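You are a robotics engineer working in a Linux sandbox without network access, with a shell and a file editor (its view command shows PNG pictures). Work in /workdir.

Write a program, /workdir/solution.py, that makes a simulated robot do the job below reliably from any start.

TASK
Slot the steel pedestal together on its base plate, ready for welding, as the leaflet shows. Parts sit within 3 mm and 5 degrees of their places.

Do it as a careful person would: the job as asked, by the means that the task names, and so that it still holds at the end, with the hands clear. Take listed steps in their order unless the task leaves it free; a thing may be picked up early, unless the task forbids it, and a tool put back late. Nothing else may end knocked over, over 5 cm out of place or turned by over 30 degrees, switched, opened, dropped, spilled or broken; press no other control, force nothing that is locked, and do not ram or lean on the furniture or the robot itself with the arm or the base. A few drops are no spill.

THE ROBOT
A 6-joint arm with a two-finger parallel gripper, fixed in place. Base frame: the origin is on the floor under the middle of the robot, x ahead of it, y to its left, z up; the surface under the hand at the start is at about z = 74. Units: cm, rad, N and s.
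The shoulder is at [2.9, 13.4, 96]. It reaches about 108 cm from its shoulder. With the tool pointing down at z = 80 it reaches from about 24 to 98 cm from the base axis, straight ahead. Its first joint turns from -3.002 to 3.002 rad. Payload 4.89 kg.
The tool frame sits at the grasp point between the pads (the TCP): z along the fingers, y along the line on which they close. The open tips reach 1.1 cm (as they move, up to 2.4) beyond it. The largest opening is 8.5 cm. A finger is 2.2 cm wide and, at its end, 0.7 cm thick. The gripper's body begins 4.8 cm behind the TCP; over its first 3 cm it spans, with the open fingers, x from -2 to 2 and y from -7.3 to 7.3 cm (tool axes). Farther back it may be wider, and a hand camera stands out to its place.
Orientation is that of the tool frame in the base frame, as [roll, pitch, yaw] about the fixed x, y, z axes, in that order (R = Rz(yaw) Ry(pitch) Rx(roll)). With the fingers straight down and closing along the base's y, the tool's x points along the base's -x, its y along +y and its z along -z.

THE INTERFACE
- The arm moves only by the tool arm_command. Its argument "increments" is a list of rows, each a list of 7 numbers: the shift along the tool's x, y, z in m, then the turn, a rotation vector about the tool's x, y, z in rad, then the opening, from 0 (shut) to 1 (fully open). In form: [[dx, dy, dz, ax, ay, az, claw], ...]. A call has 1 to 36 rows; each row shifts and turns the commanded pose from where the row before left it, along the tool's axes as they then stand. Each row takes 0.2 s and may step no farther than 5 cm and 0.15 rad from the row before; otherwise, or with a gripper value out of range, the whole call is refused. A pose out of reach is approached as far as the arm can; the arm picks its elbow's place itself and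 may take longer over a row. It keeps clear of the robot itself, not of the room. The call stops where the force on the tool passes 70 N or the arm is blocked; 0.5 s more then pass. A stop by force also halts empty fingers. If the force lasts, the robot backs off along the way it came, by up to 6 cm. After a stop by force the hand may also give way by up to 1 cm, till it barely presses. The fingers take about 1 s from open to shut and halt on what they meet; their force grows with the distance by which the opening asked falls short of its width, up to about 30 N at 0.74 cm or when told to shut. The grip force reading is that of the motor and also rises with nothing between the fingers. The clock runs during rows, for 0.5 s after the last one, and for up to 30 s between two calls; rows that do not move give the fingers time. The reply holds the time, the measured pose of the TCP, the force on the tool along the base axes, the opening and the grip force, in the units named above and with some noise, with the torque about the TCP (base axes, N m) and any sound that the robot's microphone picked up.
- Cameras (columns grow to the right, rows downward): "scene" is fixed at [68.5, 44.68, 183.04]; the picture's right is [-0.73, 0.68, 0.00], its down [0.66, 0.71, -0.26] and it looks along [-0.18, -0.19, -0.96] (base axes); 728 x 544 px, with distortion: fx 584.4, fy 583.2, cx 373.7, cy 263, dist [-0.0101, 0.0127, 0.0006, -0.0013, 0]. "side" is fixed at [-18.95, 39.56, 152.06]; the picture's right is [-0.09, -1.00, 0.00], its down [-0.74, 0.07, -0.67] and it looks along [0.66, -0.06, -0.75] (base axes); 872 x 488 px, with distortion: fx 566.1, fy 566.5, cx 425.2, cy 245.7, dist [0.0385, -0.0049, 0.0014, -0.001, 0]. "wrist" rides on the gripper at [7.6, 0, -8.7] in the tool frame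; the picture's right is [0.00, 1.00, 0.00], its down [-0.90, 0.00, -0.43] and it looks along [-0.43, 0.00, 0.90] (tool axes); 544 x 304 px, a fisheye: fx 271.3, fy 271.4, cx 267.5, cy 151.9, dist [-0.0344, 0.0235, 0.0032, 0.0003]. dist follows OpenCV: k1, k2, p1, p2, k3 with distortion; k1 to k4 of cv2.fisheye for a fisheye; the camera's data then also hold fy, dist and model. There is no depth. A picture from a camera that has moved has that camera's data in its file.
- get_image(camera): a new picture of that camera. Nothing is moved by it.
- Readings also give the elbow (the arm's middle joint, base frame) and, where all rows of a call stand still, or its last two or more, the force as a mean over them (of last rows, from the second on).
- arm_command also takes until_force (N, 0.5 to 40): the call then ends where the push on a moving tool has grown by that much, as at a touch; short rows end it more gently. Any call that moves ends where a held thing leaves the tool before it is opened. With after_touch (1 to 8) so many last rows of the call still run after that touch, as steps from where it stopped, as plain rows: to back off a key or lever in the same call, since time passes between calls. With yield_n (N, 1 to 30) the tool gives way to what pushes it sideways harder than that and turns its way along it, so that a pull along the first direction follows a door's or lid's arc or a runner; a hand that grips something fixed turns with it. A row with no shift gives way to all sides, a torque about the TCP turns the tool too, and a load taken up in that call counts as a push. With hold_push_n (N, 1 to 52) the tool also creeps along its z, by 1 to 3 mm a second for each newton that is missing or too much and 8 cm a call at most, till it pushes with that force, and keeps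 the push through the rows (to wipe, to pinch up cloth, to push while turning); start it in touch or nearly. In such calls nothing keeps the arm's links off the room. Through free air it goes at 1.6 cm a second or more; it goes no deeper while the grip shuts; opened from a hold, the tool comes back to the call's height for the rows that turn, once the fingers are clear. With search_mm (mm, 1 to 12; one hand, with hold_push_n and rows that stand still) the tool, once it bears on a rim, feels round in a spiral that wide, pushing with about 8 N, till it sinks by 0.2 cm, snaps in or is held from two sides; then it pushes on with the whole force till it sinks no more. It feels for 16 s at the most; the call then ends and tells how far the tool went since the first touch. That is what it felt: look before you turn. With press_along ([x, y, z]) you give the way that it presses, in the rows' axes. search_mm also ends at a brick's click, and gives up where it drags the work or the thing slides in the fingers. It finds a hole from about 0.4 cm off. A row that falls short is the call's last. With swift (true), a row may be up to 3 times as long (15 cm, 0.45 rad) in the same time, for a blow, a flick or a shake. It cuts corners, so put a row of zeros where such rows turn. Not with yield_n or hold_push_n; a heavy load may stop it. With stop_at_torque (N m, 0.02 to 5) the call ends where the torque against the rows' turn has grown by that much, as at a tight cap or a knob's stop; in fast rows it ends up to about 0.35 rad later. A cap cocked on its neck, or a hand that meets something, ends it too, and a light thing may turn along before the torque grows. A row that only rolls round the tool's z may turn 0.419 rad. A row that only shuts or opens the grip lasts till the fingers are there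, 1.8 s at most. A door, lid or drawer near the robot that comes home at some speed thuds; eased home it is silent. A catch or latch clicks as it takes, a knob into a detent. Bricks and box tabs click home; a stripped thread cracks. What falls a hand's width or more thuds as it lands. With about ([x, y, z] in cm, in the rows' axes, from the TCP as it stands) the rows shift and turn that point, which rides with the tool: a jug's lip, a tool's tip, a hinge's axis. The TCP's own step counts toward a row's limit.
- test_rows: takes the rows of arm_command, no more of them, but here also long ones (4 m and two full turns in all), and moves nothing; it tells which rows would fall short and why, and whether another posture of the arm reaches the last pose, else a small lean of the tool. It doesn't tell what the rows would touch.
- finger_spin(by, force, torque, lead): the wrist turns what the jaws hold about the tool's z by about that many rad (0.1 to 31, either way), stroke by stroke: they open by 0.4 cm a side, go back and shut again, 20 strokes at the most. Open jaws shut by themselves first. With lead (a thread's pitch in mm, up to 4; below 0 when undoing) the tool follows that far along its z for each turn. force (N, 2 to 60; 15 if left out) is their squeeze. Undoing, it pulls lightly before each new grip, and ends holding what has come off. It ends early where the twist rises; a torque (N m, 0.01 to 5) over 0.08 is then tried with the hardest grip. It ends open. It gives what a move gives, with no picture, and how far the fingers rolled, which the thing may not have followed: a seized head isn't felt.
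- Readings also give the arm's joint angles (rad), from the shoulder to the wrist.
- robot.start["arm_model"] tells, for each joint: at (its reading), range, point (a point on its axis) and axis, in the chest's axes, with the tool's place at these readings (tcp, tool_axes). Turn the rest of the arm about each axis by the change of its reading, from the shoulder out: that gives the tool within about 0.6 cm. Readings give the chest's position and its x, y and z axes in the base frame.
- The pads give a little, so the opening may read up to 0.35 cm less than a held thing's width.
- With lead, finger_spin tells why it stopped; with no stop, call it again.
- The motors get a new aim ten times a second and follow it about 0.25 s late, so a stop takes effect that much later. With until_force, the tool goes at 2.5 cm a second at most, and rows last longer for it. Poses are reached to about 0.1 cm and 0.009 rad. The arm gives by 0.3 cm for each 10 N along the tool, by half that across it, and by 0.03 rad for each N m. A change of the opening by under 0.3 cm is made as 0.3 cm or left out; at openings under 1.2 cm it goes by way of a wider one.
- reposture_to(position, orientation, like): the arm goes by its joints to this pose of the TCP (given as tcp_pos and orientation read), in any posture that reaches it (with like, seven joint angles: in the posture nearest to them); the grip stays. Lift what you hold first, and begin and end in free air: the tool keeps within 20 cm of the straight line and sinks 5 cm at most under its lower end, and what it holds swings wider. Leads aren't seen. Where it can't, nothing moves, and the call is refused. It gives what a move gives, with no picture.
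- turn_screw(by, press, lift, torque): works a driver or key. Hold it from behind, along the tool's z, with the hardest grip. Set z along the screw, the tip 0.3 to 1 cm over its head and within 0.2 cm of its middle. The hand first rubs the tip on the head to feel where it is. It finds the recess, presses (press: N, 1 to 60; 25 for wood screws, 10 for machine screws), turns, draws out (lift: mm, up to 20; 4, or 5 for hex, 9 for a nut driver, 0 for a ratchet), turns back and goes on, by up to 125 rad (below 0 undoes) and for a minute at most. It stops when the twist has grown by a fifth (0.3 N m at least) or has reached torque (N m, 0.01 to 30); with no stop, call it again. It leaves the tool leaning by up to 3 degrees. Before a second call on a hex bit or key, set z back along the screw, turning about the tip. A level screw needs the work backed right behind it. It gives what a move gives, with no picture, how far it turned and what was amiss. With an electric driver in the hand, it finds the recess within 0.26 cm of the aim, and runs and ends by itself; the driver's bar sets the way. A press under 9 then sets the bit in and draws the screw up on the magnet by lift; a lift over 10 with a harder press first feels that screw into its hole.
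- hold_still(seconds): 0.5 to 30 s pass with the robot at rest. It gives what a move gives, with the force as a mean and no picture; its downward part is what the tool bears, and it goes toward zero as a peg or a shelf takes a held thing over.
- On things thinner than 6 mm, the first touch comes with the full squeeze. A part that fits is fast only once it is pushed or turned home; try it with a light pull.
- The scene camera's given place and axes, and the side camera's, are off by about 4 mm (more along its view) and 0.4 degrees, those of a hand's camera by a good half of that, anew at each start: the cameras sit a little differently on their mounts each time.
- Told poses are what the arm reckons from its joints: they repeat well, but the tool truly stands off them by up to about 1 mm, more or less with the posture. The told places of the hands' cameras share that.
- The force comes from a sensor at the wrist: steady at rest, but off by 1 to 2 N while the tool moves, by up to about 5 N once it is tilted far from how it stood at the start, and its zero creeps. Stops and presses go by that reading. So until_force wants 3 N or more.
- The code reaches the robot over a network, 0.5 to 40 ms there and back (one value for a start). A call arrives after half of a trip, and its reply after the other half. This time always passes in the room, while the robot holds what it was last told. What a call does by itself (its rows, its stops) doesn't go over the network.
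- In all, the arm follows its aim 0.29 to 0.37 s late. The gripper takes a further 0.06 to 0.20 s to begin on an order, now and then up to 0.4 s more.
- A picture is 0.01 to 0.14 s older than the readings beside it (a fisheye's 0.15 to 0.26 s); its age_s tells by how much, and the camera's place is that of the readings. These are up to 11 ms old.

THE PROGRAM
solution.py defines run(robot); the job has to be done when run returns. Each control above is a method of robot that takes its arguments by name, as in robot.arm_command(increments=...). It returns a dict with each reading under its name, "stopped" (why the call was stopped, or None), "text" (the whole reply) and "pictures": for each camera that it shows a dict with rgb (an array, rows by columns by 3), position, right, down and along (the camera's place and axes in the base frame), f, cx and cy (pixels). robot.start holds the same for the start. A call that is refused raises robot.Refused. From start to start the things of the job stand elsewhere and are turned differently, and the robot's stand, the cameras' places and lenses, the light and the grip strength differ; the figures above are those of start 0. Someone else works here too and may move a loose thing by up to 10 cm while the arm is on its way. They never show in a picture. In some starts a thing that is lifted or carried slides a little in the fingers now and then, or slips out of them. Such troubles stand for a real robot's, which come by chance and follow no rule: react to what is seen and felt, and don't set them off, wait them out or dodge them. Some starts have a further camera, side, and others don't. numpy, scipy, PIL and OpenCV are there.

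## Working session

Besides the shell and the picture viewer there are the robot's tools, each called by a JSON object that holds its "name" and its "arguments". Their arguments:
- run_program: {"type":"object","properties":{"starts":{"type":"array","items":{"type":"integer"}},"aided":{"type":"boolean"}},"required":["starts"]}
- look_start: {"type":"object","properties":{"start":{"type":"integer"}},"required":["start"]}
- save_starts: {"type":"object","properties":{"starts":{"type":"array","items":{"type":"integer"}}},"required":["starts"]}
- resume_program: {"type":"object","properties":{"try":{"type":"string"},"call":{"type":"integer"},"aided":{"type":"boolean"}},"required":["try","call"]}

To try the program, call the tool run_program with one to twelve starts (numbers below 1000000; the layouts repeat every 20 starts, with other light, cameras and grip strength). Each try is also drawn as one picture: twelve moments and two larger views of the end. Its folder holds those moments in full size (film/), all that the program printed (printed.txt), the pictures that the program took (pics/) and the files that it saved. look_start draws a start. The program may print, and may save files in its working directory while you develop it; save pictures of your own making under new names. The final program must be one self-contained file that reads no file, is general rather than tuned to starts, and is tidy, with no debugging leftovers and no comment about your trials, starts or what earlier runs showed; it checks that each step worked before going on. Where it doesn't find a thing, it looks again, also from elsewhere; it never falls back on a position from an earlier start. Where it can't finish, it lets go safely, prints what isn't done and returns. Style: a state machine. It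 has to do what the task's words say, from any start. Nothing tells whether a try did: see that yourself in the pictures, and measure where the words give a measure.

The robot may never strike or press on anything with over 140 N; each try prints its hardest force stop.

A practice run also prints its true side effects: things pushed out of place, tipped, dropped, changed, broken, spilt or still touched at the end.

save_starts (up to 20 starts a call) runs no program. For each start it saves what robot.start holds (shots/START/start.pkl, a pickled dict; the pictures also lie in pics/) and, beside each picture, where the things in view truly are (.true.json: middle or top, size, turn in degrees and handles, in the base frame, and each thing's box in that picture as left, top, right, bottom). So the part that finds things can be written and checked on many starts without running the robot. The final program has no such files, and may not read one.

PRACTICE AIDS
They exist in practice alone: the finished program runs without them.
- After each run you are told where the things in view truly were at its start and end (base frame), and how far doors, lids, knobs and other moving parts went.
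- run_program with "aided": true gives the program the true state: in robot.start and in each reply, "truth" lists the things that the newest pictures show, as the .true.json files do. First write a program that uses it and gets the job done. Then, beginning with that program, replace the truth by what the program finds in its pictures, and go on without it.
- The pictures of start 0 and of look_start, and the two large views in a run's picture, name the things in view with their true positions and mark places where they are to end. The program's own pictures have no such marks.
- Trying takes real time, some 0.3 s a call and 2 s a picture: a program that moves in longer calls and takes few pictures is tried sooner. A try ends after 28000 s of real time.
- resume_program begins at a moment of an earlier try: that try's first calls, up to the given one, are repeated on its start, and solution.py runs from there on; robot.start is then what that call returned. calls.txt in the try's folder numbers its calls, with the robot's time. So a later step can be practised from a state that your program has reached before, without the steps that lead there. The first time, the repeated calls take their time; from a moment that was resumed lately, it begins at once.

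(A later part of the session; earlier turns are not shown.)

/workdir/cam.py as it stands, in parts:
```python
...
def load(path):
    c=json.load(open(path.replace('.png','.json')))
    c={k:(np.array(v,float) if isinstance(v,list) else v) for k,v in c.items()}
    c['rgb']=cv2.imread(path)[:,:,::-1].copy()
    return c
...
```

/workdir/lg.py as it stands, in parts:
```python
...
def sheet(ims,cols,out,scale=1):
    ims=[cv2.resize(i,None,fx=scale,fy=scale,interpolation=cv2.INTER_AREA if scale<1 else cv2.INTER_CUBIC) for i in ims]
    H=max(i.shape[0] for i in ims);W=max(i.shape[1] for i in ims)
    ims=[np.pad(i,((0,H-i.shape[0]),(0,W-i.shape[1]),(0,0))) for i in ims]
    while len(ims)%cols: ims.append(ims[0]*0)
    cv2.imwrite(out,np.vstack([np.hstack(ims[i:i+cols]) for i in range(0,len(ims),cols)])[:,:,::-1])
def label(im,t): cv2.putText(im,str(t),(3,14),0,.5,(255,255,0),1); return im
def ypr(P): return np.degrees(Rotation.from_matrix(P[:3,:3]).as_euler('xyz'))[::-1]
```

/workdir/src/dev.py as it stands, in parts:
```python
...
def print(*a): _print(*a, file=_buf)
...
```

```bash
cd /workdir && sed -n 70,160p runs/016_start0/full.txt | cut -c1-260; grep -n "blocked" runs/016_start0/calls.txt | head -3 | cut -c1-700
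```

```text
   [69] pic wrist tcp [45.99, 11.89, 16.36] 
     sightings ('wide bush', [(0.37, [58.0, 25.0], 1.6), (0.3, [58.0, 25.0], 0.0), (0.28, [58.0, 8.0], 1.6), (0.28, [58.0, 16.0], 1.6), (0.27, [58.0, 11.0], 1.6)])
== scan  call 69 t=120.0 w=8.52 lead 0.62 [2.0, -13.0, 0.7]
   [71] pic wrist tcp [1.89, -17.78, 18.17] 
     sightings ('wide bush', [(0.89, [2.0, -11.0], 0.0), (0.62, [2.0, -10.0], 1.6), (0.55, [2.0, -11.0], 3.1), (0.54, [10.0, -25.0], 1.6), (0.5, [8.0, -26.0], 1.6)])
== examine  call 71 t=125.3 w=8.52 lead 0.89 [2.2, -10.9, 0.7]
   [73] pic wrist tcp [0.31, -12.21, 13.63] 
   [75] pic wrist tcp [2.09, -13.14, 13.6] 
   [77] pic wrist tcp [3.86, -12.31, 13.63] 
     find ('wide bush', [2.2, -10.9, 0.7], 'wide bush [2.16, -10.41, 1.25] ypr [-1.5, -0.0, -0.0]', 'TRUE-exp [0.06, 0.01, -0.04] at [2.21, -10.4, 1.21] yaw -39.0 tilt 0')
     plan ('long web [-28.0, 2.0, 3.7] ypr [0.0, 0.0, 0.0]', ('', 'pick', '[-28.0, 2.0, 5.6] lean 0 twist -78', 'w', 0.4, 'tips', [0.0, 0.0, -3.2], 'to', 'long web [0.0, 2.0, 3.3] ypr [0.0, 0.0, 0.0]', '[0.0, 2.0, 5.2] lean 0 twist -107'))
== approach long web call 78 t=133.1 w=8.52
   [80] pic wrist tcp [-28.05, 2.1, 10.19] TRUE-exp [0.09, 0.04, 0.01] at [-27.91, 2.04, 3.71] yaw -45.0 tilt 0
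     fit_edges ([0.058, -0.013, 0.0, 0.0, 0.0, 0.0], 0.83)
== grasp long web call 80 t=139.1 w=1.96
   [85] t=146.1 5 at [-28.05, 2.02, 5.58] F [-0.3, -0.3, 0.9] M [0.04, -0.03, -0.02] w 1.96 | None
== carry long web call 87 t=149.2 w=0.4
NOTE injected drop of long web at row 9/14
   [89] t=155.5  at [-2.8, 1.95, 9.26] F [-0.1, -0.4, 2.3] M [0.08, 0.02, -0.01] w 0.0 | r 1: the held thing left the tool
trouble: stopped in row 1: the held thing left the tool
== recover long web call 89 t=155.5 w=0.0
== examine  call 91 t=158.5 w=1.0 lead 1.00 [-2.8, 2.0, 0.7]
   [93] pic wrist tcp [-4.59, 0.54, 14.66] 
   [95] pic wrist tcp [-2.77, -0.33, 14.66] 
   [97] pic wrist tcp [-0.98, 0.56, 14.68] 
     find ('long web', [-2.8, 2.0, 0.7], None, None)
== examine  call 97 t=168.7 w=8.48 lead 1.00 [-28.0, 2.0, 0.7]
   [99] pic wrist tcp [-29.79, 0.59, 14.76] 
   [101] pic wrist tcp [-28.0, -0.25, 14.76] 
   [103] pic wrist tcp [-26.17, 0.57, 14.74] 
     find ('long web', [-28.0, 2.0, 0.7], None, None)
== scan  call 103 t=181.5 w=8.48 lead 0.62 [0.0, 0.0, 6.2]
   [105] pic wrist tcp [-0.02, -4.83, 23.64] 
     sightings ('long web', [(0.38, [12.0, -7.0], 0.0), (0.36, [12.0, -5.0], 0.0), (0.34, [12.0, -9.0], 0.0), (0.34, [12.0, -2.0], 0.0), (0.27, [12.0, 0.0], 0.0)])
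== scan  call 105 t=189.0 w=8.48 lead 0.62 [2.0, 5.0, 0.7]
   [107] pic wrist tcp [2.04, 0.21, 18.12] 
     sightings ('long web', [(0.78, [-10.0, 5.0], 1.6), (0.36, [-4.0, 5.0], 1.6), (0.36, [15.0, -3.0], 0.0), (0.34, [15.0, -5.0], 0.0), (0.34, [15.0, -1.0], 0.0)])
== examine  call 107 t=192.1 w=8.48 lead 0.78 [-9.7, 5.3, 0.7]
   [109] pic wrist tcp [-11.51, 3.9, 14.72] 
   [111] pic wrist tcp [-9.67, 3.01, 14.7] 
   [113] pic wrist tcp [-7.92, 3.87, 14.68] 
     find ('long web', [-9.7, 5.3, 0.7], 'long web [-9.65, 5.12, 1.2] ypr [-179.6, -0.0, 90.0]', 'TRUE-exp [0.12, 0.04, 0.01] at [-9.53, 5.15, 1.21] yaw -45.0 tilt 90')
     plan ('long web [-9.65, 5.12, 1.2] ypr [-179.6, -0.0, 90.0]', None)
     plan ('long web [-28.0, 7.0, 3.7] ypr [0.0, 0.0, 0.0]', ('', 'pick', '[-28.0, 7.0, 5.6] lean 0 twist -79', 'w', 0.4, 'tips', [0.0, 0.0, -3.2], 'to', 'long web [0.0, 2.0, 3.3] ypr [0.0, 0.0, 0.0]', '[0.0, 2.0, 5.2] lean 0 twist -107'))
== approach long web call 114 t=201.2 w=8.48
   [116] pic wrist tcp [-28.03, 6.99, 10.16] TRUE-exp [0.09, -0.01, 0.01] at [-27.91, 6.99, 3.71] yaw -45.0 tilt 0
     fit_edges ([0.041, -0.026, 0.0, -0.0, -0.0, 0.0], 0.84)
== grasp long web call 116 t=208.5 w=1.92
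   [118] t=212.2 5 at [-28.02, 7.0, 5.63] F [-0.3, 0.1, 0.5] M [0.0, -0.04, 0.0] w 1.92 | None
== carry long web call 120 t=215.4 w=0.4
NOTE injected drop of long web at row 2/13
   [122] t=218.4  at [-19.43, 5.5, 9.51] F [-0.2, 0.1, 0.0] M [0.0, -0.01, -0.01] w 0.0 | r 1: the held thing left the tool
trouble: stopped in row 1: the held thing left the tool
== recover long web call 122 t=218.4 w=0.0
== examine  call 124 t=221.6 w=1.0 lead 1.00 [-19.4, 5.5, 0.7]
   [126] pic wrist tcp [-21.22, 4.14, 14.64] 
   [128] pic wrist tcp [-19.46, 3.23, 14.69] 
   [130] pic wrist tcp [-17.68, 4.08, 14.69] 
     find ('long web', [-19.4, 5.5, 0.7], 'long web [-24.43, 3.28, 1.6] ypr [1.2, 0.0, 90.0]', 'TRUE-exp [0.06, 0.03, 0.01] at [-24.38, 3.31, 1.61] yaw -44.0 tilt 90')
     plan ('long web [-24.43, 3.28, 1.6] ypr [1.2, 0.0, 90.0]', ('', 'pick', '[-24.4, 3.1, 3.5] lean 0 twist -83', 'w', 5, 'tips', [0.0, -0.18, -2.5], 'to', 'long web [-37.3, 4.0, 1.6] ypr [-90.0, 0.0, 90.0]', '[-37.5, 4.0, 3.5] lean 0 twist 20'))
== approach long web call 132 t=232.1 w=8.48
   [134] pic wrist tcp [-24.46, 3.07, 7.96] TRUE-exp [0.06, 0.03, 0.01] at [-24.38, 3.31, 1.61] yaw -44.0 tilt 90
     fit_edges ([-0.046, -0.018, 0.0, 0.0, 0.0, 0.0], 0.97)
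== grasp long web call 134 t=239.0 w=6.0
   [137] t=245.6 5 at [-24.43, 3.1, 3.26] F [-0.3, -0.6, 5.3] M [-0.03, 0.06, 0.02] w 6.0 | None
== carry long web call 140 t=249.8 w=5.0
== set_down long web call 141 t=254.6 w=5.0
   [142] t=260.0 4 at [-37.52, 3.97, 3.56] F [-0.4, -0.2, -1.8] M [0.03, -0.05, 0.0] w 5.0 | r 24: F
== release long web call 142 t=260.0 w=5.0
   [143] t=261.7  at [-37.52, 3.97, 3.57] F [0.0, -0.2, 0.5] M [0.04, 0.0, 0.01] w 5.96 | None
   [144] t=263.4  at [-37.49, 3.94, 7.58] F [0.2, 0.0, -0.4] M [0.01, 0.02, -0.02] w 5.96 | None
== examine  call 144 t=263.4 w=5.96 lead 1.00 [-37.3, 4.0, 0.7]
   [146] pic wrist tcp [-39.06, 2.54, 14.67] 
   [148] pic wrist tcp [-37.27, 1.74, 14.7] 
   [150] pic wrist tcp [-35.43, 2.5, 14.68] 
     find ('long web', [-37.3, 4.0, 0.7], 'long web [-37.27, 4.05, 1.6] ypr [-89.7, -0.0, 90.0]', 'TRUE-exp [0.03, -0.04, 0.01] at [-37.25, 4.02, 1.61] yaw -135.0 tilt 90')
     plan ('long web [-37.27, 4.05, 1.6] ypr [-89.7, -0.0, 90.0]', ('scoop', 'pick', '[-39.2, 4.0, 1.6] lean 90 twist 90', 'w', 0.4, 'tips', [0.0, 0.0, -3.2], 'to', 'long web [0.0, -2.0, 3.3] ypr [180.0, 0.0, 0.0]', '[-0.0, -2.0, 5.2] lean 0 twist 72'))
== approach long web call 152 t=271.8 w=8.52
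   [153] t=278.5  at [-41.57, 3.7, 15.59] F [0.3, -0.6, -0.8] M [-0.02, -0.02, 0.04] w 1.92 | r 11: the arm was blocked
trouble: stopped in row 11: the arm was blocked; the commanded pose is now the measured one
== recover long web call 153 t=278.5 w=1.92
   [155] t=281.8  at [-40.35, 3.67, 15.7] F [-0.1, 0.3, -0.9] M [-0.12, -0.06, 0.03] w 2.8 | r 3: the arm was blocked
== examine  call 155 t=281.8 w=2.8 lead 1.00 [-41.6, 3.7, 0.7]
   [157] pic wrist tcp [-43.34, 2.28, 14.7] 
   [159] pic wrist tcp [-41.55, 1.41, 14.67] 
   [161] pic wrist tcp [-39.8, 2.26, 14.65] 
     find ('long web', [-41.6, 3.7, 0.7], 'long web [-37.28, 4.06, 1.6] ypr [-89.7, 0.0, 90.0]', 'TRUE-exp [0.03, -0.04, 0.01] at [-37.25, 4.02, 1.61] yaw -135.0 tilt 90')
     plan ('long web [-37.28, 4.06, 1.6] ypr [-89.7, 0.0, 90.0]', ('scoop', 'pick', '[-39.2, 4.0, 1.6] lean 90 twist 90', 'w', 0.4, 'tips', [0.0, 0.0, -3.2], 'to', 'long web [0.0, -2.0, 3.3] ypr [180.0, 0.0, 0.0]', '[-0.0, -2.0, 5.2] lean 0 twist 72'))
== approach long web call 163 t=290.0 w=8.52
   [164] t=297.4  at [-41.31, 3.6, 15.54] F [-0.2, 0.4, -1.4] M [-0.17, -0.11, 0.03] w 1.92 | r 10: the arm was blocked (hand on something outside)
trouble: stopped in row 10: the arm was blocked (hand on something outside); the commanded pose is now the measured one
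```

View /workdir/runs/016_start0/film.png

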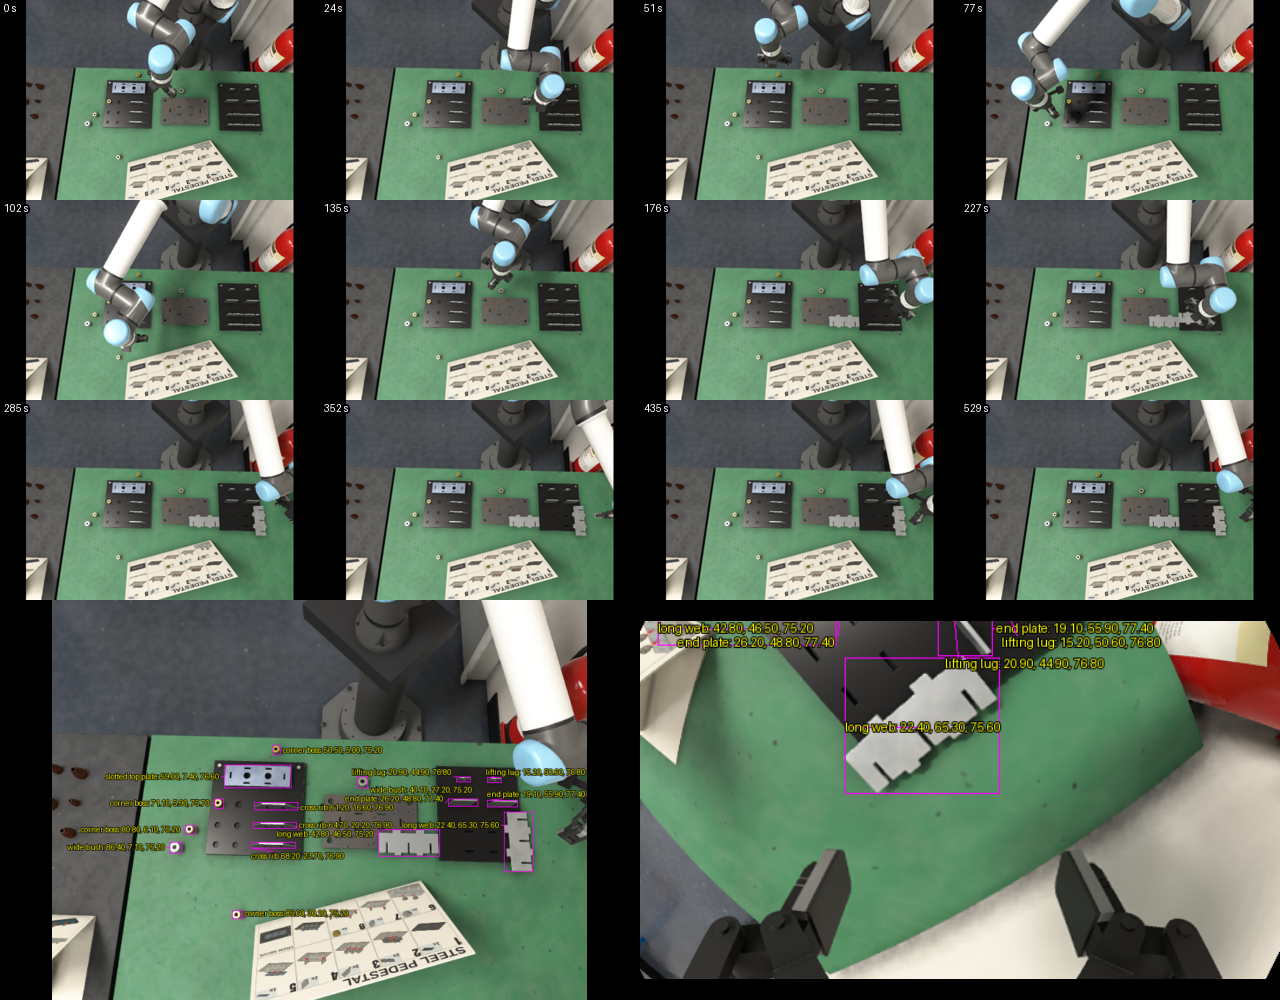

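```bash
cd /workdir && python3 -c "
exec(open('lg.py').read())
ims=[]
for s in range(20):
    f=glob.glob(f'shots/{s}/pics/*scene.png')[0]
    ims.append(label(np.ascontiguousarray(cv2.imread(f)[:,:,::-1]),s))
sheet(ims,5,'v/rooms.png',0.5)
for s in range(20):
    F,Lf,sc=pickle.load(open(f'v/lay{s}.pkl','rb')); print(s,F[:3,3].round(1),ypr(F)[0].round(),'robot in work',inv(F)[:2,3].round(1),'leaflet',Lf[:2,3].round(),ypr(Lf)[0].round())
"
```

```text
0 [45.5 36.5 74. ] -45.0 robot in work [ -6.4 -58. ] leaflet [ 8. 20.] 16.0
1 [45.5 42.5 74. ] -45.0 robot in work [ -2.1 -62.2] leaflet [-15.  18.] -17.0
2 [46. 36. 74.] -45.0 robot in work [ -7.1 -58. ] leaflet [ 3. 22.] 8.0
3 [46.5 42.5 74. ] -45.0 robot in work [ -2.8 -62.9] leaflet [-2. 19.] 4.0
4 [46.5 49.5 74. ] -45.0 robot in work [  2.1 -67.9] leaflet [-12.  13.] -6.0
5 [53.  35.5 74. ] -45.0 robot in work [-12.4 -62.6] leaflet [ 2. 21.] -13.0
6 [45.  35.5 74. ] -45.0 robot in work [ -6.7 -56.9] leaflet [-14.  21.] -17.0
7 [49.5 32.  74. ] -45.0 robot in work [-12.4 -57.6] leaflet [ 1. 14.] -6.0
8 [41.5 46.5 74. ] -45.0 robot in work [  3.5 -62.2] leaflet [-10.  13.] 5.0
9 [56.5 46.5 74. ] -45.0 robot in work [ -7.1 -72.8] leaflet [-7. 15.] -12.0
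10 [35.  46.5 74. ] -45.0 robot in work [  8.1 -57.6] leaflet [ 6. 19.] 13.0
11 [50. 40. 74.] -45.0 robot in work [ -7.1 -63.6] leaflet [-7. 16.] -19.0
12 [42.5 40.  74. ] -45.0 robot in work [ -1.8 -58.3] leaflet [12. 19.] 1.0
13 [46.  35.5 74. ] -45.0 robot in work [ -7.4 -57.6] leaflet [-2. 20.] 19.0
14 [46.  50.5 74. ] -45.0 robot in work [  3.2 -68.2] leaflet [ 8. 19.] -3.0
15 [35.  47.5 74. ] -45.0 robot in work [  8.8 -58.3] leaflet [ 1. 21.] 1.0
16 [38.5 50.5 74. ] -45.0 robot in work [  8.5 -62.9] leaflet [ 4. 22.] 4.0
17 [35.5 39.5 74. ] -45.0 robot in work [  2.8 -53. ] leaflet [11. 18.] 0.0
18 [56.5 46.5 74. ] -45.0 robot in work [ -7.1 -72.8] leaflet [11. 20.] -8.0
19 [43.  39.5 74. ] -45.0 robot in work [ -2.5 -58.3] leaflet [ 1. 17.] -2.0
```

View /workdir/v/rooms.png

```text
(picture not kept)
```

```bash
cd /workdir && python3 sm.py 016_start3 016_start9 016_start18 | cut -c1-170 | awk 'length>0' | head -220
```

```text
##### 016_start3 w1 w1 | scans 5 exam 26 base [] maxF 6.4 left ['cross rib', 'cross rib', 'cross rib', 'end plate', 'e
  114 NOTE injected drop of cross rib at row 10/18
  122   found cross rib [10.59, -2.42, 1.2] [-122.0, -0.0, 90.0] err [-0.24, 0.05, -0.03] tilt 90
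  123   NO PLAN
  124   plan  lean 0 w 0.4 to [5.5, -0.0, 3.5] roll 0.0
  135 == put_aside cross rib call 141 t=246.7 w=0.39
  146   found cross rib [24.46, -0.5, 3.9] [0.6, 0.0, -0.0] err [-0.11, 0.11, -0.03] tilt 0
  147   plan  lean 0 w 0.4 to [5.5, -0.0, 3.5] roll 0.0
  158 == put_aside cross rib call 167 t=298.0 w=0.39
  169   found cross rib [-28.09, -1.51, 3.9] [-0.2, 0.0, -0.0] err [-0.16, 0.02, -0.03] tilt 0
  170   plan  lean 0 w 0.4 to [-5.5, 0.0, 3.5] roll 0.0
  177 NOTE injected drop of cross rib at row 2/18
  185   found cross rib [-23.6, 1.05, 1.6] [161.7, -0.0, 90.0] err [-0.2, 0.06, -0.03] tilt 90
  186   plan  lean 0 w 5 to [40.5, -3.0, 1.6] roll 90.0
  202   found cross rib [40.5, -3.01, 1.6] [89.6, -0.0, 90.0] err [-0.17, 0.07, -0.03] tilt 90
  203   plan scoop lean 90 w 0.4 to [5.5, -0.0, 3.5] roll 0.0
  220 NOTE injected drop of cross rib at row 2/17
  228   found cross rib [31.33, -2.67, 1.6] [-89.2, 0.0, 90.0] err [-0.12, 0.08, -0.03] tilt 90
  229   plan  lean 0 w 5 to [-28.0, -14.5, 1.6] roll 90.0
  245   found cross rib [-27.95, -14.62, 1.6] [0.1, 0.0, 90.0] err [-0.17, -0.03, -0.03] tilt 90
  246   plan scoop lean 90 w 0.4 to [-5.5, -0.0, 3.5] roll 0.0
  268 == put_aside cross rib call 294 t=537.0 w=0.39
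  279   found cross rib [24.47, -0.36, 3.9] [0.3, 0.0, 0.0] err [-0.12, 0.11, -0.03] tilt 0
  280   plan  lean 0 w 0.4 to [5.5, -0.0, 3.5] roll 0.0
  291 == put_aside cross rib call 317 t=585.8 w=0.39
  302   found cross rib [-28.0, -1.49, 3.9] [-0.1, 0.0, -0.0] err [-0.19, 0.07, -0.03] tilt 0
  303   plan  lean 0 w 0.4 to [-5.5, 0.0, 3.5] roll 0.0
  314 == put_aside cross rib call 344 t=638.2 w=0.39
  325   found cross rib [24.46, -0.59, 3.9] [0.3, 0.0, -0.0] err [-0.11, 0.06, -0.03] tilt 0
  326   plan  lean 0 w 0.4 to [5.5, -0.0, 3.5] roll 0.0
  337 == put_aside cross rib call 367 t=686.5 w=0.39
  348   found cross rib [-28.0, -1.41, 3.9] [-0.1, 0.0, -0.0] err [-0.19, -0.02, -0.03] tilt 0
  349   plan  lean 0 w 0.4 to [-5.5, 0.0, 3.5] roll 0.0
  356 NOTE injected drop of cross rib at row 11/18
  364   found cross rib [-11.27, -1.1, 1.2] [125.6, -0.0, 90.0] err [-0.15, 0.02, -0.03] tilt 90
  365   NO PLAN
  367   plan  lean 0 w 0.4 to [5.5, -0.0, 3.5] roll 0.0
  374 NOTE injected drop of cross rib at row 4/18
  382   found cross rib [21.78, 3.19, 1.6] [17.9, -0.0, 90.0] err [-0.18, 0.03, -0.03] tilt 90
  383   plan  lean 0 w 5 to [40.5, -3.0, 1.6] roll 90.0
  399   found cross rib [40.51, -3.03, 1.6] [90.1, -0.0, 90.0] err [-0.17, 0.09, -0.03] tilt 90
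  400   plan scoop lean 90 w 0.4 to [5.5, -0.0, 3.5] roll 0.0
  422 == put_aside cross rib call 458 t=854.5 w=0.39
  433   found cross rib [24.52, -0.59, 3.9] [0.3, 0.0, 0.0] err [-0.17, 0.06, -0.03] tilt 0
  434   plan  lean 0 w 0.4 to [5.5, -0.0, 3.5] roll 0.0
  445 == put_aside cross rib call 483 t=904.5 w=0.39
  456   found cross rib [24.54, 4.38, 3.9] [0.3, 0.0, 0.0] err [-0.12, 0.11, -0.03] tilt 0
  457   plan  lean 0 w 0.4 to [5.5, -0.0, 3.5] roll 0.0
  468 == put_aside cross rib call 509 t=956.2 w=0.39
  479   found cross rib [24.52, -0.5, 3.9] [0.4, 0.0, -0.0] err [-0.17, 0.11, -0.03] tilt 0
  480   plan  lean 0 w 0.4 to [5.5, -0.0, 3.5] roll 0.0
  491 == put_aside cross rib call 538 t=1010.5 w=0.39
  502   found cross rib [24.44, 4.53, 3.9] [0.7, 0.0, -0.0] err [-0.16, 0.1, -0.03] tilt 0
  503   plan  lean 0 w 0.4 to [5.5, -0.0, 3.5] roll 0.0
  514 == put_aside cross rib call 562 t=1059.7 w=0.39
  525   found cross rib [24.47, -0.56, 3.9] [0.1, 0.0, 0.0] err [-0.19, 0.1, -0.03] tilt 0
  526   plan  lean 0 w 0.4 to [5.5, -0.0, 3.5] roll 0.0
  537 == put_aside cross rib call 585 t=1107.2 w=0.39
  548   found cross rib [24.49, 4.5, 3.9] [0.4, 0.0, -0.0] err [-0.14, 0.06, -0.03] tilt 0
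##### 016_start9 w1 w1 | scans 345 exam 91 base [] maxF 9.0 left ['cross rib', 'cross rib', 'cross rib', 'end plate', 'e
  129 == put_aside cross rib call 139 t=236.9 w=0.41
  140   found cross rib [-28.04, -1.59, 3.9] [-0.1, 0.0, 0.0] err [0.01, 0.05, -0.05] tilt 0
  141   plan  lean 0 w 0.4 to [-5.5, 0.0, 3.5] roll 0.0
  148 NOTE injected drop of cross rib at row 13/18
  156   found cross rib [-10.04, -0.25, 3.5] [108.4, 0.0, -0.0] err [0.04, 0.05, -0.05] tilt 0
  157   plan  lean 0 w 0.4 to [-5.5, -0.0, 3.5] roll 0.0
  164 NOTE injected drop of cross rib at row 1/8
  172   found cross rib [-10.01, -0.22, 3.5] [108.6, 0.0, 0.0] err [0.02, 0.03, -0.05] tilt 0
  173   plan  lean 0 w 0.4 to [-5.5, -0.0, 3.5] roll 0.0
  184 == put_aside cross rib call 196 t=341.0 w=0.41
  195   found cross rib [-28.04, -1.44, 3.9] [179.8, -0.0, 0.0] err [0.02, 0.04, -0.05] tilt 0
  196   plan  lean 0 w 0.4 to [-5.5, -0.0, 3.5] roll 0.0
  207 == put_aside cross rib call 220 t=390.6 w=0.41
  218   found cross rib [-28.04, 4.68, 3.9] [-0.6, 0.0, -0.0] err [0.09, 0.07, -0.05] tilt 0
  219   plan  lean 0 w 0.4 to [-5.5, 0.0, 3.5] roll 0.0
  226 NOTE injected drop of cross rib at row 15/18
  247   found cross rib [-5.1, 0.34, 6.47] [97.9, 2.0, 82.8] err [0.06, 0.03, -0.02] tilt 81
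  248   plan  lean 8 w 5 to [-28.0, -14.5, 1.6] roll 90.0
  264   found cross rib [-27.99, -14.52, 1.6] [-0.0, -0.0, 90.0] err [0.04, 0.04, -0.05] tilt 90
  265   plan scoop lean 90 w 0.4 to [-5.5, -0.0, 3.5] roll 0.0
  284 NOTE injected drop of cross rib at row 4/18
  292   found cross rib [-23.57, -7.72, 1.6] [1.6, 0.0, 90.0] err [0.01, 0.03, -0.05] tilt 90
  293   NO PLAN
  294   plan  lean 0 w 0.4 to [5.5, -0.0, 3.5] roll 0.0
  305 == put_aside cross rib call 333 t=596.5 w=0.41
  316   found cross rib [24.51, -0.37, 3.9] [-0.0, 0.0, -0.0] err [0.01, 0.05, -0.05] tilt 0
  317   plan  lean 0 w 0.4 to [5.5, -0.0, 3.5] roll 0.0
  328 == put_aside cross rib call 362 t=652.0 w=0.41
  339   found cross rib [-28.0, -1.47, 3.9] [-0.4, 0.0, -0.0] err [-0.02, 0.06, -0.05] tilt 0
  340   plan  lean 0 w 0.4 to [-5.5, 0.0, 3.5] roll 0.0
  351 == put_aside cross rib call 387 t=703.1 w=0.41
  362   found cross rib [24.52, -0.44, 3.9] [-0.1, 0.0, -0.0] err [0.07, 0.04, -0.05] tilt 0
  363   plan  lean 0 w 0.4 to [5.5, -0.0, 3.5] roll 0.0
  374 == put_aside cross rib call 411 t=752.8 w=0.41
  385   found cross rib [-28.03, -1.5, 3.9] [-0.0, 0.0, -0.0] err [0.08, 0.03, -0.05] tilt 0
  386   plan  lean 0 w 0.4 to [-5.5, 0.0, 3.5] roll 0.0
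  397 == put_aside cross rib call 434 t=801.1 w=0.41
  408   found cross rib [24.54, -0.3, 3.9] [0.3, 0.0, -0.0] err [0.04, 0.05, -0.05] tilt 0
  409   plan  lean 0 w 0.4 to [5.5, -0.0, 3.5] roll 0.0
  416 NOTE injected drop of cross rib at row 16/18
  614   NO PLAN
  615   plan  lean 0 w 0.4 to [5.5, -0.0, 3.5] roll 0.0
  626 == put_aside cross rib call 629 t=1214.9 w=0.41
  637   found cross rib [24.52, -0.43, 3.9] [-0.0, 0.0, -0.0] err [0.06, 0.04, -0.05] tilt 0
  817   plan  lean 0 w 0.4 to [5.5, -0.0, 3.5] roll 0.0
  828 == put_aside cross rib call 792 t=1548.2 w=0.41
  839   found cross rib [24.54, 4.54, 3.9] [-0.2, 0.0, -0.0] err [0.05, 0.02, -0.05] tilt 0
  1024   plan  lean 0 w 0.4 to [5.5, -0.0, 3.5] roll 0.0
  1035 == put_aside cross rib call 960 t=1890.6 w=0.41
  1046   found cross rib [24.51, -0.46, 3.9] [-0.2, 0.0, -0.0] err [0.08, 0.07, -0.05] tilt 0
  1245   plan  lean 0 w 0.4 to [5.5, -0.0, 3.5] roll 0.0
  1256 == put_aside cross rib call 1147 t=2277.0 w=0.41
  1267   found cross rib [24.45, 4.62, 3.9] [-0.0, 0.0, -0.0] err [-0.01, 0.08, -0.05] tilt 0
  1462   plan  lean 0 w 0.4 to [5.5, -0.0, 3.5] roll 0.0
  1473 == put_aside cross rib call 1329 t=2645.7 w=0.41
  1484   found cross rib [24.46, -0.37, 3.9] [-179.9, -0.0, 0.0] err [0.05, 0.05, -0.05] tilt 0
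  1679   plan  lean 0 w 0.4 to [5.5, 0.0, 3.5] roll 0.0
  1690 == put_aside cross rib call 1511 t=3028.8 w=0.41
  1701   found cross rib [24.53, 4.6, 3.9] [-0.0, 0.0, 0.0] err [0.06, 0.1, -0.05] tilt 0
##### 016_start18 w1 w1 | scans 244 exam 83 base [] maxF 8.7 left ['cross rib', 'cross rib', 'cross rib', 'end plate', 'e
  111 NOTE injected drop of cross rib at row 7/18
  119   found cross rib [16.26, -1.05, 1.25] [-149.0, 12.7, 97.6] err [-0.06, 0.07, -0.0] tilt 97
  120   plan  lean 15 w 5 to [-28.0, -14.5, 1.6] roll 90.0
  136   found cross rib [-27.96, -14.54, 1.6] [-0.2, 0.0, 90.0] err [0.03, -0.01, -0.05] tilt 90
  137   plan scoop lean 90 w 0.4 to [-5.5, -0.0, 3.5] roll 0.0
  160 == put_aside cross rib call 178 t=315.9 w=0.4
  171   found cross rib [-0.03, -13.97, 2.5] [179.9, -0.0, 0.0] err [0.03, 0.05, -0.05] tilt 0
  172   plan  lean 0 w 0.4 to [-5.5, 0.0, 3.5] roll 0.0
  183 == put_aside cross rib call 207 t=371.1 w=0.4
  194   found cross rib [-28.05, -1.56, 3.9] [0.3, 0.0, -0.0] err [-0.02, 0.03, -0.05] tilt 0
  195   plan  lean 0 w 0.4 to [-5.5, 0.0, 3.5] roll 0.0
  206 == put_aside cross rib call 231 t=421.2 w=0.4
  217   found cross rib [0.05, -13.84, 2.5] [-179.7, -0.0, 0.0] err [-0.05, 0.06, -0.05] tilt 0
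  218   plan  lean 0 w 0.4 to [-5.5, 0.0, 3.5] roll 0.0
  229 == put_aside cross rib call 260 t=477.3 w=0.4
  240   found cross rib [-28.05, -1.48, 3.9] [0.1, 0.0, -0.0] err [0.05, 0.02, -0.05] tilt 0
  241   plan  lean 0 w 0.4 to [-5.5, 0.0, 3.5] roll 0.0
  252 == put_aside cross rib call 285 t=527.5 w=0.4
  263   found cross rib [-0.03, -13.96, 2.5] [-0.2, 0.0, -0.0] err [0.02, 0.05, -0.05] tilt 0
  264   plan  lean 0 w 0.4 to [-5.5, -0.0, 3.5] roll 0.0
  275 == put_aside cross rib call 310 t=579.3 w=0.4
  286   found cross rib [-28.0, -1.46, 3.9] [0.1, 0.0, -0.0] err [0.0, -0.0, -0.05] tilt 0
  287   plan  lean 0 w 0.4 to [-5.5, 0.0, 3.5] roll 0.0
  298 == put_aside cross rib call 336 t=630.6 w=0.4
  309   found cross rib [0.01, -14.0, 2.5] [0.1, -0.0, 0.0] err [-0.01, 0.08, -0.05] tilt 0
  310   plan  lean 0 w 0.4 to [-5.5, -0.0, 3.5] roll 0.0
  317 NOTE injected drop of cross rib at row 7/18
  325   found cross rib [-1.0, -9.92, 2.5] [23.7, 0.0, -0.0] err [-0.06, 0.04, -0.05] tilt 0
  326   plan  lean 0 w 0.4 to [-5.5, -0.0, 3.5] roll 0.0
  337 == put_aside cross rib call 382 t=714.2 w=0.4
  348   found cross rib [-0.02, -14.0, 2.5] [-180.0, -0.0, -0.0] err [0.02, 0.08, -0.05] tilt 0
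  349   plan  lean 0 w 0.4 to [-5.5, 0.0, 3.5] roll 0.0
  360 == put_aside cross rib call 405 t=762.7 w=0.4
  371   found cross rib [-28.06, -1.49, 3.9] [-0.1, 0.0, -0.0] err [0.06, 0.02, -0.05] tilt 0
  372   plan  lean 0 w 0.4 to [-5.5, 0.0, 3.5] roll 0.0
  383 == put_aside cross rib call 428 t=810.0 w=0.4
  394   found cross rib [0.02, -13.99, 2.5] [0.3, 0.0, 0.0] err [-0.02, 0.08, -0.05] tilt 0
  395   plan  lean 0 w 0.4 to [-5.5, -0.0, 3.5] roll 0.0
  406 == put_aside cross rib call 452 t=859.9 w=0.4
  417   found cross rib [-27.99, -1.6, 3.9] [0.2, 0.0, -0.0] err [0.06, 0.06, -0.05] tilt 0
  418   plan  lean 0 w 0.4 to [-5.5, 0.0, 3.5] roll 0.0
  425 NOTE injected drop of cross rib at row 14/18
  433   found cross rib [-8.27, -0.13, 3.5] [101.4, 0.0, 0.0] err [-0.07, 0.07, -0.05] tilt 0
  434   plan  lean 0 w 0.4 to [-5.5, -0.0, 3.5] roll 0.0
  441 NOTE injected drop of cross rib at row 4/7
  648   plan  lean 0 w 0.4 to [5.5, -0.0, 3.5] roll 0.0
  656   found cross rib [24.5, 2.0, 2.9] [0.0, 0.0, 0.0] err [0.04, 0.27, -0.05] tilt 7
  850   plan  lean 0 w 0.4 to [5.5, -0.0, 3.5] roll 0.0
  858   found cross rib [24.5, 2.0, 2.9] [0.0, 0.0, 0.0] err [0.04, 0.27, -0.05] tilt 7
  1052   plan  lean 0 w 0.4 to [5.5, -0.0, 3.5] roll 0.0
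  1060   found cross rib [24.5, 2.0, 2.9] [0.0, 0.0, 0.0] err [0.04, 0.27, -0.05] tilt 7
  1264   plan  lean 0 w 0.4 to [5.5, -0.0, 3.5] roll 0.0
  1272   found cross rib [24.5, 2.0, 2.9] [0.0, 0.0, 0.0] err [0.04, 0.27, -0.05] tilt 7
```

```bash
cd /workdir && sed -n 124,160p runs/016_start3/full.txt | cut -c1-200; diff <(grep -A22 "def insert" runs/013_start1/solution.py) <(grep -A22 "def insert" src/p6_job.py); grep -n "^RIB" -A2 runs/013_start1/solution.py; grep -A40 "def feel_home" runs/013_start1/solution.py | head -45; grep -n "PROBE cross" runs/01[23]*/full.txt | cut -c1-130
```

```text
     plan ('cross rib [24.5, 2.0, 2.9] ypr [0.0, 0.0, 0.0]', ('', 'pick', '[24.5, 2.0, 4.6] lean 0 twist 58', 'w', 0.4, 'tips', [0.0, 0.0, -3.2], 'to', 'cross rib [5.5, -0.0, 3.5] ypr [90.0, 0.0, 0.0]
== approach cross rib call 130 t=218.5 w=8.48
   [132] pic wrist tcp [24.49, 2.1, 9.03] TRUE-exp [-0.15, 0.02, -0.03] at [24.35, 2.02, 2.87] yaw -45.0 tilt 0
     fit_edges ([-0.102, -0.028, -0.0, -0.004, 0.0, -0.0], 0.73)
== grasp cross rib call 132 t=227.4 w=1.87
   [134] t=231.0 5 at [24.52, 2.05, 4.57] F [-0.6, 1.2, 0.2] M [-0.16, -0.07, 0.02] w 1.87 | None
== carry cross rib call 136 t=234.2 w=0.39
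   [138] pic wrist tcp [5.54, 0.02, 13.35] TRUE-exp [-0.12, 0.04, -0.02] at [5.4, 0.04, 11.67] yaw 45.0 tilt 0
     fit_edges ([0.029, -0.023, 1.0, 0.002], 0.7)
== insert cross rib call 138 t=238.6 w=0.39
   [140] t=244.4 5 at [6.17, -0.02, 9.57] F [0.0, 0.9, -1.2] M [-0.1, -0.04, 0.02] w 0.39 | None
== put_aside cross rib call 141 t=246.7 w=0.39
== carry cross rib call 142 t=246.7 w=0.39
== set_down cross rib call 143 t=250.5 w=0.39
   [144] t=255.9 4 at [24.54, -0.48, 5.55] F [-0.4, 0.4, 0.4] M [0.0, -0.02, 0.02] w 0.39 | r 25: F
== release cross rib call 144 t=255.9 w=0.39
   [145] t=257.4  at [24.54, -0.48, 5.55] F [-0.5, 0.5, -0.1] M [-0.07, -0.07, 0.02] w 1.27 | None
   [146] t=258.9  at [24.51, -0.51, 9.55] F [-0.6, 1.0, -0.3] M [-0.15, -0.09, 0.0] w 1.27 | None
== examine  call 146 t=258.9 w=1.27 lead 1.00 [24.5, -0.5, 0.7]
   [148] pic wrist tcp [22.65, -1.95, 14.38] 
   [150] pic wrist tcp [24.49, -2.75, 14.39] 
   [152] pic wrist tcp [26.27, -1.88, 14.42] 
     find ('cross rib', [24.5, -0.5, 0.7], 'cross rib [24.46, -0.5, 3.9] ypr [0.6, 0.0, -0.0]', 'TRUE-exp [-0.11, 0.11, -0.03] at [24.35, -0.39, 3.87] yaw -45.0 tilt 0')
     plan ('cross rib [24.46, -0.5, 3.9] ypr [0.6, 0.0, -0.0]', ('', 'pick', '[24.5, -0.5, 5.6] lean 0 twist 56', 'w', 0.4, 'tips', [0.0, 0.0, -3.2], 'to', 'cross rib [5.5, -0.0, 3.5] ypr [90.0, 0.0, 
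== approach cross rib call 153 t=266.8 w=8.53
   [155] pic wrist tcp [24.42, -0.52, 10.08] TRUE-exp [-0.11, 0.11, -0.03] at [24.35, -0.39, 3.87] yaw -45.0 tilt 0
     fit_edges ([0.018, 0.02, -0.0, -0.003, 0.0, -0.0], 0.74)
== grasp cross rib call 155 t=275.2 w=1.92
   [157] t=278.9 5 at [24.42, -0.48, 5.63] F [0.0, 0.7, 0.4] M [-0.1, 0.0, 0.02] w 1.92 | None
== carry cross rib call 159 t=282.1 w=0.39
   [161] pic wrist tcp [5.48, -0.02, 13.25] TRUE-exp [-0.15, 0.11, -0.06] at [5.33, 0.11, 11.57] yaw 45.0 tilt 0
     fit_edges ([0.019, -0.07, 1.0, 0.009], 0.69)
== insert cross rib call 161 t=286.6 w=0.39
   [166] t=295.7 5 at [6.05, 0.03, 9.55] F [-0.4, 0.2, -1.3] M [-0.06, -0.03, 0.02] w 0.39 | None
== put_aside cross rib call 167 t=298.0 w=0.39
== carry cross rib call 168 t=298.0 w=0.39
== set_down cross rib call 169 t=301.9 w=0.39
4,13c4,10
<         kind, hand = seat.kind, seat.pose @ inv(self.held)
<         along, across, home = seat.pose[:3, 0], seat.pose[:3, 1], hand[2, 3]
<         aside = self.world.base[:3, 1] if kind in (RIB, TOP_PLATE) else (seat.pose - self.world.base)[:3, 3] * (1, 1, 0)
<         hover = arm.aim[2, 3]
<         beside = shifted(hand, *0.6 * aside / norm(aside))
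<         if self.probe(beside, [across], home + kind.depth + MOST_SLIDE, home + kind.depth - 1.5):
<             home = arm.pose[2, 3] - kind.depth
<             if self.probe(hand, [along] if kind is RIB else [along, across], home + 0.2, home - 0.6):
<                 return self.release
<         arm.move(at_height(arm.aim, hover), step=0.8)
---
>         hand, hover, depth = seat.pose @ inv(self.held), arm.aim[2, 3], seat.kind.depth
>         outward, across = (seat.pose - self.world.base)[:3, 3] * (1, 1, 0), seat.pose[:3, 1]
>         aside = outward / norm(outward) if seat.kind in RINGS else across * np.copysign(1, across @ outward)
>         rim = self.touch_down(at_height(shifted(hand, *0.6 * aside), hover), hand[2, 3] + depth - 0.6)
>         if rim is not None and self.feel_home(hand, depth, rim):
>             return self.release
>         arm.move(at_height(arm.aim, hover + 2), step=0.8)
23a21,23
>         return self.release
> 
>     def release(self):
459:RIB = plate("cross rib", [(1.78, -5), (1.78, -2.5), (2.22, -2.5), (2.22, -5), (5.5, -5), (5.5, -3.75), (2.9, 0)],
460-            [(0, 5), (-2, 5), (2, 5)],
461-            [pose_of(x, 0, 6.0, QUARTER) for x in (0, -5.5, 5.5)], [pose_of(24.5, y, 5.4) for y in (-3, 2, 7)], 2.5)
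runs/012_start14/full.txt:161:     PROBE cross rib True off [0.02, 0.05, 2.48] calls 2
runs/012_start14/full.txt:163:     PROBE cross rib True off [-0.02, 0.04, 0.0] calls 3
runs/012_start14/full.txt:181:     PROBE cross rib True off [-0.01, 0.06, 2.45] calls 2
runs/012_start14/full.txt:183:     PROBE cross rib True off [-0.02, 0.05, -0.02] calls 3
runs/012_start14/full.txt:201:     PROBE cross rib True off [-0.04, 0.01, 2.48] calls 5
runs/012_start14/full.txt:203:     PROBE cross rib True off [0.03, 0.02, -0.0] calls 4
runs/012_start7/full.txt:180:     PROBE cross rib True off [0.03, -0.01, 2.45] calls 2
runs/012_start7/full.txt:182:     PROBE cross rib True off [0.07, 0.06, -0.04] calls 5
runs/012_start7/full.txt:200:     PROBE cross rib True off [-0.02, -0.02, 2.49] calls 5
runs/012_start7/full.txt:202:     PROBE cross rib True off [0.01, 0.02, 0.01] calls 2
runs/012_start7/full.txt:220:     PROBE cross rib True off [0.01, 0.06, 2.49] calls 3
runs/012_start7/full.txt:222:     PROBE cross rib True off [-0.02, 0.01, 0.01] calls 3
runs/013_start1/full.txt:123:     PROBE cross rib True off [-0.02, 0.04, 2.49] calls 3
runs/013_start1/full.txt:125:     PROBE cross rib True off [-0.02, 0.06, 0.03] calls 2
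runs/013_start1/full.txt:144:     PROBE cross rib True off [0.0, -0.03, 2.48] calls 2
runs/013_start1/full.txt:146:     PROBE cross rib True off [-0.02, 0.05, -0.0] calls 2
runs/013_start1/full.txt:164:     PROBE cross rib True off [-0.01, 0.01, 2.49] calls 3
runs/013_start1/full.txt:166:     PROBE cross rib True off [-0.03, 0.03, 0.02] calls 2
runs/013_start108/full.txt:122:     PROBE cross rib True off [-0.01, 0.01, 2.46] calls 5
runs/013_start108/full.txt:124:     PROBE cross rib True off [0.0, 0.03, -0.0] calls 2
runs/013_start108/full.txt:142:     PROBE cross rib True off [-0.01, 0.06, 2.49] calls 5
runs/013_start108/full.txt:144:     PROBE cross rib True off [0.01, -0.01, 0.02] calls 3
runs/013_start108/full.txt:162:     PROBE cross rib True off [0.03, 0.01, 2.45] calls 2
runs/013_start108/full.txt:164:     PROBE cross rib True off [-0.0, 0.0, -0.0] calls 3
runs/013_start11/full.txt:128:     PROBE cross rib True off [-0.05, 0.01, 2.48] calls 2
runs/013_start11/full.txt:130:     PROBE cross rib True off [0.01, -0.0, -0.03] calls 5
runs/013_start11/full.txt:148:     PROBE cross rib True off [0.02, 0.08, 3.1] calls 3
runs/013_start11/full.txt:150:     PROBE cross rib False off [-0.03, -0.04, 0.05] calls 2
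runs/013_start11/full.txt:174:     PROBE cross rib True off [0.01, -0.12, 2.46] calls 5
runs/013_start11/full.txt:176:     PROBE cross rib True off [-0.03, -0.05, -0.01] calls 5
runs/013_start11/full.txt:194:     PROBE cross rib True off [-0.04, 0.02, 2.47] calls 2
runs/013_start11/full.txt:196:     PROBE cross rib True off [0.03, -0.01, 0.0] calls 2
runs/013_start12/full.txt:132:     PROBE cross rib True off [0.02, -0.01, 2.92] calls 5
runs/013_start12/full.txt:134:     PROBE cross rib True off [-0.04, 0.06, 0.45] calls 5
runs/013_start12/full.txt:152:     PROBE cross rib True off [0.05, 0.04, 4.53] calls 5
runs/013_start12/full.txt:154:     PROBE cross rib True off [-0.03, 0.01, 2.06] calls 5
runs/013_start12/full.txt:172:     PROBE cross rib True off [-0.03, 0.11, 2.49] calls 5
runs/013_start12/full.txt:174:     PROBE cross rib True off [0.04, 0.01, 0.01] calls 3
runs/013_start2/full.txt:145:     PROBE cross rib True off [-0.01, -0.0, 2.49] calls 5
runs/013_start2/full.txt:147:     PROBE cross rib True off [-0.0, 0.04, 0.03] calls 3
runs/013_start2/full.txt:165:     PROBE cross rib True off [-0.03, 0.04, 2.46] calls 2
runs/013_start2/full.txt:167:     PROBE cross rib True off [0.03, 0.06, -0.01] calls 3
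runs/013_start2/full.txt:185:     PROBE cross rib True off [0.01, -0.02, 2.48] calls 2
runs/013_start2/full.txt:187:     PROBE cross rib True off [0.02, 0.05, -0.0] calls 2
runs/013_start4/full.txt:128:     PROBE cross rib True off [0.07, 0.02, 2.49] calls 3
runs/013_start4/full.txt:130:     PROBE cross rib True off [-0.01, -0.01, -0.02] calls 2
runs/013_start4/full.txt:148:     PROBE cross rib True off [0.03, -0.07, 2.47] calls 2
runs/013_start4/full.txt:150:     PROBE cross rib True off [-0.03, -0.03, -0.02] calls 2
runs/013_start4/full.txt:168:     PROBE cross rib True off [0.0, 0.09, 2.48] calls 2
runs/013_start4/full.txt:170:     PROBE cross rib True off [0.02, -0.04, 0.01] calls 4
```

```bash
cd /workdir && sed -n 77,135p runs/016_start14/full.txt | cut -c1-200
```

```text
NOTE injected drop of long web at row 5/14
   [82] t=142.2  at [-13.98, 1.98, 9.45] F [-0.9, 0.7, 0.4] M [-0.1, -0.12, -0.01] w 0.4 | r 1: the held thing left the tool
trouble: stopped in row 1: the held thing left the tool
== recover long web call 82 t=142.2 w=0.4
== carry long web call 83 t=144.1 w=0.4
   [85] pic wrist tcp [0.0, 2.03, 9.29] TRUE-exp [-5.99, 0.06, -2.85] at [-5.98, 2.09, 4.49] yaw -45.0 tilt 1
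     fit_edges ([0.005, -0.016, 1.0, -0.001], 0.49)
== insert long web call 85 t=147.7 w=0.4
   [88] t=151.7 5 at [0.03, 2.56, 9.03] F [-0.6, 0.6, -1.9] M [-0.21, -0.18, 0.01] w 0.4 | r 5: F
   [90] t=154.6 5 at [0.05, 2.07, 8.97] F [-0.6, -0.3, -1.9] M [-0.04, -0.17, -0.01] w 0.4 | r 6: F
   [93] t=159.5 5 at [-0.0, 1.96, 9.0] F [-0.2, 0.9, -0.7] M [-0.11, -0.13, -0.03] w 0.4 | r 9: F
   [95] t=163.2 5 at [-0.17, 2.02, 9.03] F [-0.6, 0.3, -2.4] M [-0.16, -0.18, 0.01] w 0.4 | r 8: F
   [98] t=168.1 5 at [0.17, 1.94, 9.06] F [-0.6, 0.0, -2.1] M [-0.11, -0.18, 0.03] w 0.4 | r 9: F
   [103] t=175.2 5 at [-0.07, 2.2, 9.03] F [-0.4, 0.4, -1.7] M [-0.17, -0.14, 0.02] w 0.4 | r 9: F
   [105] t=179.1 5 at [-0.14, 1.82, 9.02] F [-0.4, 0.6, -1.4] M [-0.19, -0.13, 0.01] w 0.4 | r 9: F
   [109] t=185.0 5 at [0.05, 1.82, 9.04] F [-1.5, 0.3, -1.1] M [-0.15, -0.3, 0.02] w 0.4 | r 8: F
   [112] t=189.8 5 at [0.18, 2.18, 8.98] F [-1.4, 0.4, -1.1] M [-0.1, -0.23, 0.01] w 0.4 | r 9: F
   [116] t=195.9 5 at [-0.24, 1.96, 9.02] F [-0.5, 0.2, -2.3] M [-0.14, -0.16, 0.01] w 0.4 | r 9: F
   [119] t=200.8 5 at [-0.2, 2.21, 9.01] F [-1.3, 0.3, -1.4] M [-0.12, -0.25, 0.02] w 0.4 | r 9: F
   [124] t=208.0 5 at [0.34, 2.06, 9.03] F [-0.6, 0.1, -2.3] M [-0.14, -0.17, 0.0] w 0.4 | r 9: F
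   [129] t=215.3 5 at [0.07, 2.29, 8.95] F [-0.2, 0.6, -1.4] M [-0.17, -0.11, 0.01] w 0.4 | r 10: F
   [130] t=217.2 14 at [0.41, 2.44, 8.48] F [0.1, -1.3, -0.6] M [-0.23, -0.16, -0.01] w 0.4 | r 7: F
   [135] t=224.4 5 at [0.3, 2.4, 8.62] F [-0.6, 0.0, -1.6] M [-0.1, -0.19, 0.01] w 0.4 | r 9: F
   [136] t=226.3 14 at [0.5, 2.44, 8.3] F [1.4, -1.6, 0.3] M [-0.2, -0.21, 0.03] w 0.4 | r 7: F
     PROBE long web True off [0.51, 0.44, 3.05] touches 13 slide 2.88
== release long web call 136 t=226.3 w=0.4
   [137] t=228.2  at [0.51, 2.42, 8.3] F [-1.2, 0.3, 0.7] M [-0.05, -0.16, 0.01] w 1.28 | None
   [138] t=229.9  at [0.29, 2.38, 12.2] F [-0.9, -0.1, -0.2] M [0.0, -0.12, 0.0] w 1.28 | None
== inspect  call 138 t=229.9 w=1.28
   [140] pic wrist tcp [0.28, 2.39, 16.26] TRUE-exp [-5.69, 0.51, 0.69] at [-5.69, 2.51, 3.99] yaw -45.0 tilt 10
     fit_edges ([-0.463, -0.037, 0.0, -0.047, 0.0, 0.0], 0.07)
   [142] pic wrist tcp [-1.9, 0.49, 14.04] TRUE-exp [-5.69, 0.51, 0.69] at [-5.69, 2.51, 3.99] yaw -45.0 tilt 10
   [144] pic wrist tcp [-0.06, -0.32, 14.07] TRUE-exp [-5.69, 0.51, 0.69] at [-5.69, 2.51, 3.99] yaw -45.0 tilt 10
   [146] pic wrist tcp [1.79, 0.55, 14.06] TRUE-exp [-5.69, 0.51, 0.69] at [-5.69, 2.51, 3.99] yaw -45.0 tilt 10
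     fit_edges ([0.176, -0.595, 0.279, 0.064, 0.083, -0.151], 0.54)
     fit_edges ([0.269, -0.594, 0.282, 0.02, 0.066, -0.156], 0.54)
     fit_edges ([-0.241, -0.616, 0.324, 0.023, 0.071, -0.154], 0.54)
     fit_edges ([0.322, 0.688, 0.273, 0.018, 0.045, 0.307], 0.39)
     fit_edges ([-0.263, 0.025, 0.471, 0.007, -0.013, -0.072], 0.14)
     fit_edges ([-0.005, -0.037, 0.371, 0.005, 0.022, 0.006], 0.15)
     fit_edges ([-0.091, 0.049, 0.063, -0.025, -0.12, -0.051], 0.13)
     fit_edges ([-0.022, -0.055, 0.257, -0.022, -0.044, -0.044], 0.3)
     find ('long web', [0.0, 2.0, 0.1], None, None)
     plan ('long web [-28.0, 7.0, 3.7] ypr [0.0, 0.0, 0.0]', ('', 'pick', '[-28.0, 7.0, 5.6] lean 0 twist -73', 'w', 0.4, 'tips', [0.0, 0.0, -3.2], 'to', 'long web [0.0, -2.0, 3.3] ypr [0.0, 0.0, 0.0]
== approach long web call 147 t=241.6 w=8.51
   [149] pic wrist tcp [-28.07, 6.88, 9.99] TRUE-exp [0.03, 0.09, -0.01] at [-27.97, 7.09, 3.69] yaw -45.0 tilt 0
     fit_edges ([0.035, -0.011, -0.0, 0.0, -0.0, -0.0], 0.8)
== grasp long web call 149 t=249.6 w=1.95
   [152] t=254.4 5 at [-28.01, 7.04, 5.56] F [-0.5, 0.4, 0.4] M [-0.06, -0.04, 0.02] w 1.95 | None
== carry long web call 154 t=257.8 w=0.4
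NOTE injected drop of long web at row 8/15
   [156] t=262.3  at [-8.41, -0.67, 9.31] F [-1.1, 0.7, 0.2] M [-0.12, -0.13, 0.0] w 0.0 | r 1: the held thing left the tool
trouble: stopped in row 1: the held thing left the tool
== recover long web call 156 t=262.3 w=0.0
== examine  call 158 t=265.5 w=0.99 lead 1.00 [-8.4, -0.7, 0.7]
   [160] pic wrist tcp [-10.2, -2.09, 14.65] 
   [162] pic wrist tcp [-8.4, -2.93, 14.67] 
   [164] pic wrist tcp [-6.6, -2.11, 14.7] 
     find ('long web', [-8.4, -0.7, 0.7], 'long web [-12.87, -2.82, 1.47] ypr [-5.4, 0.0, 90.0]', 'TRUE-exp [0.04, 0.02, -0.08] at [-12.83, -2.8, 1.39] yaw -50.0 tilt 90')
```

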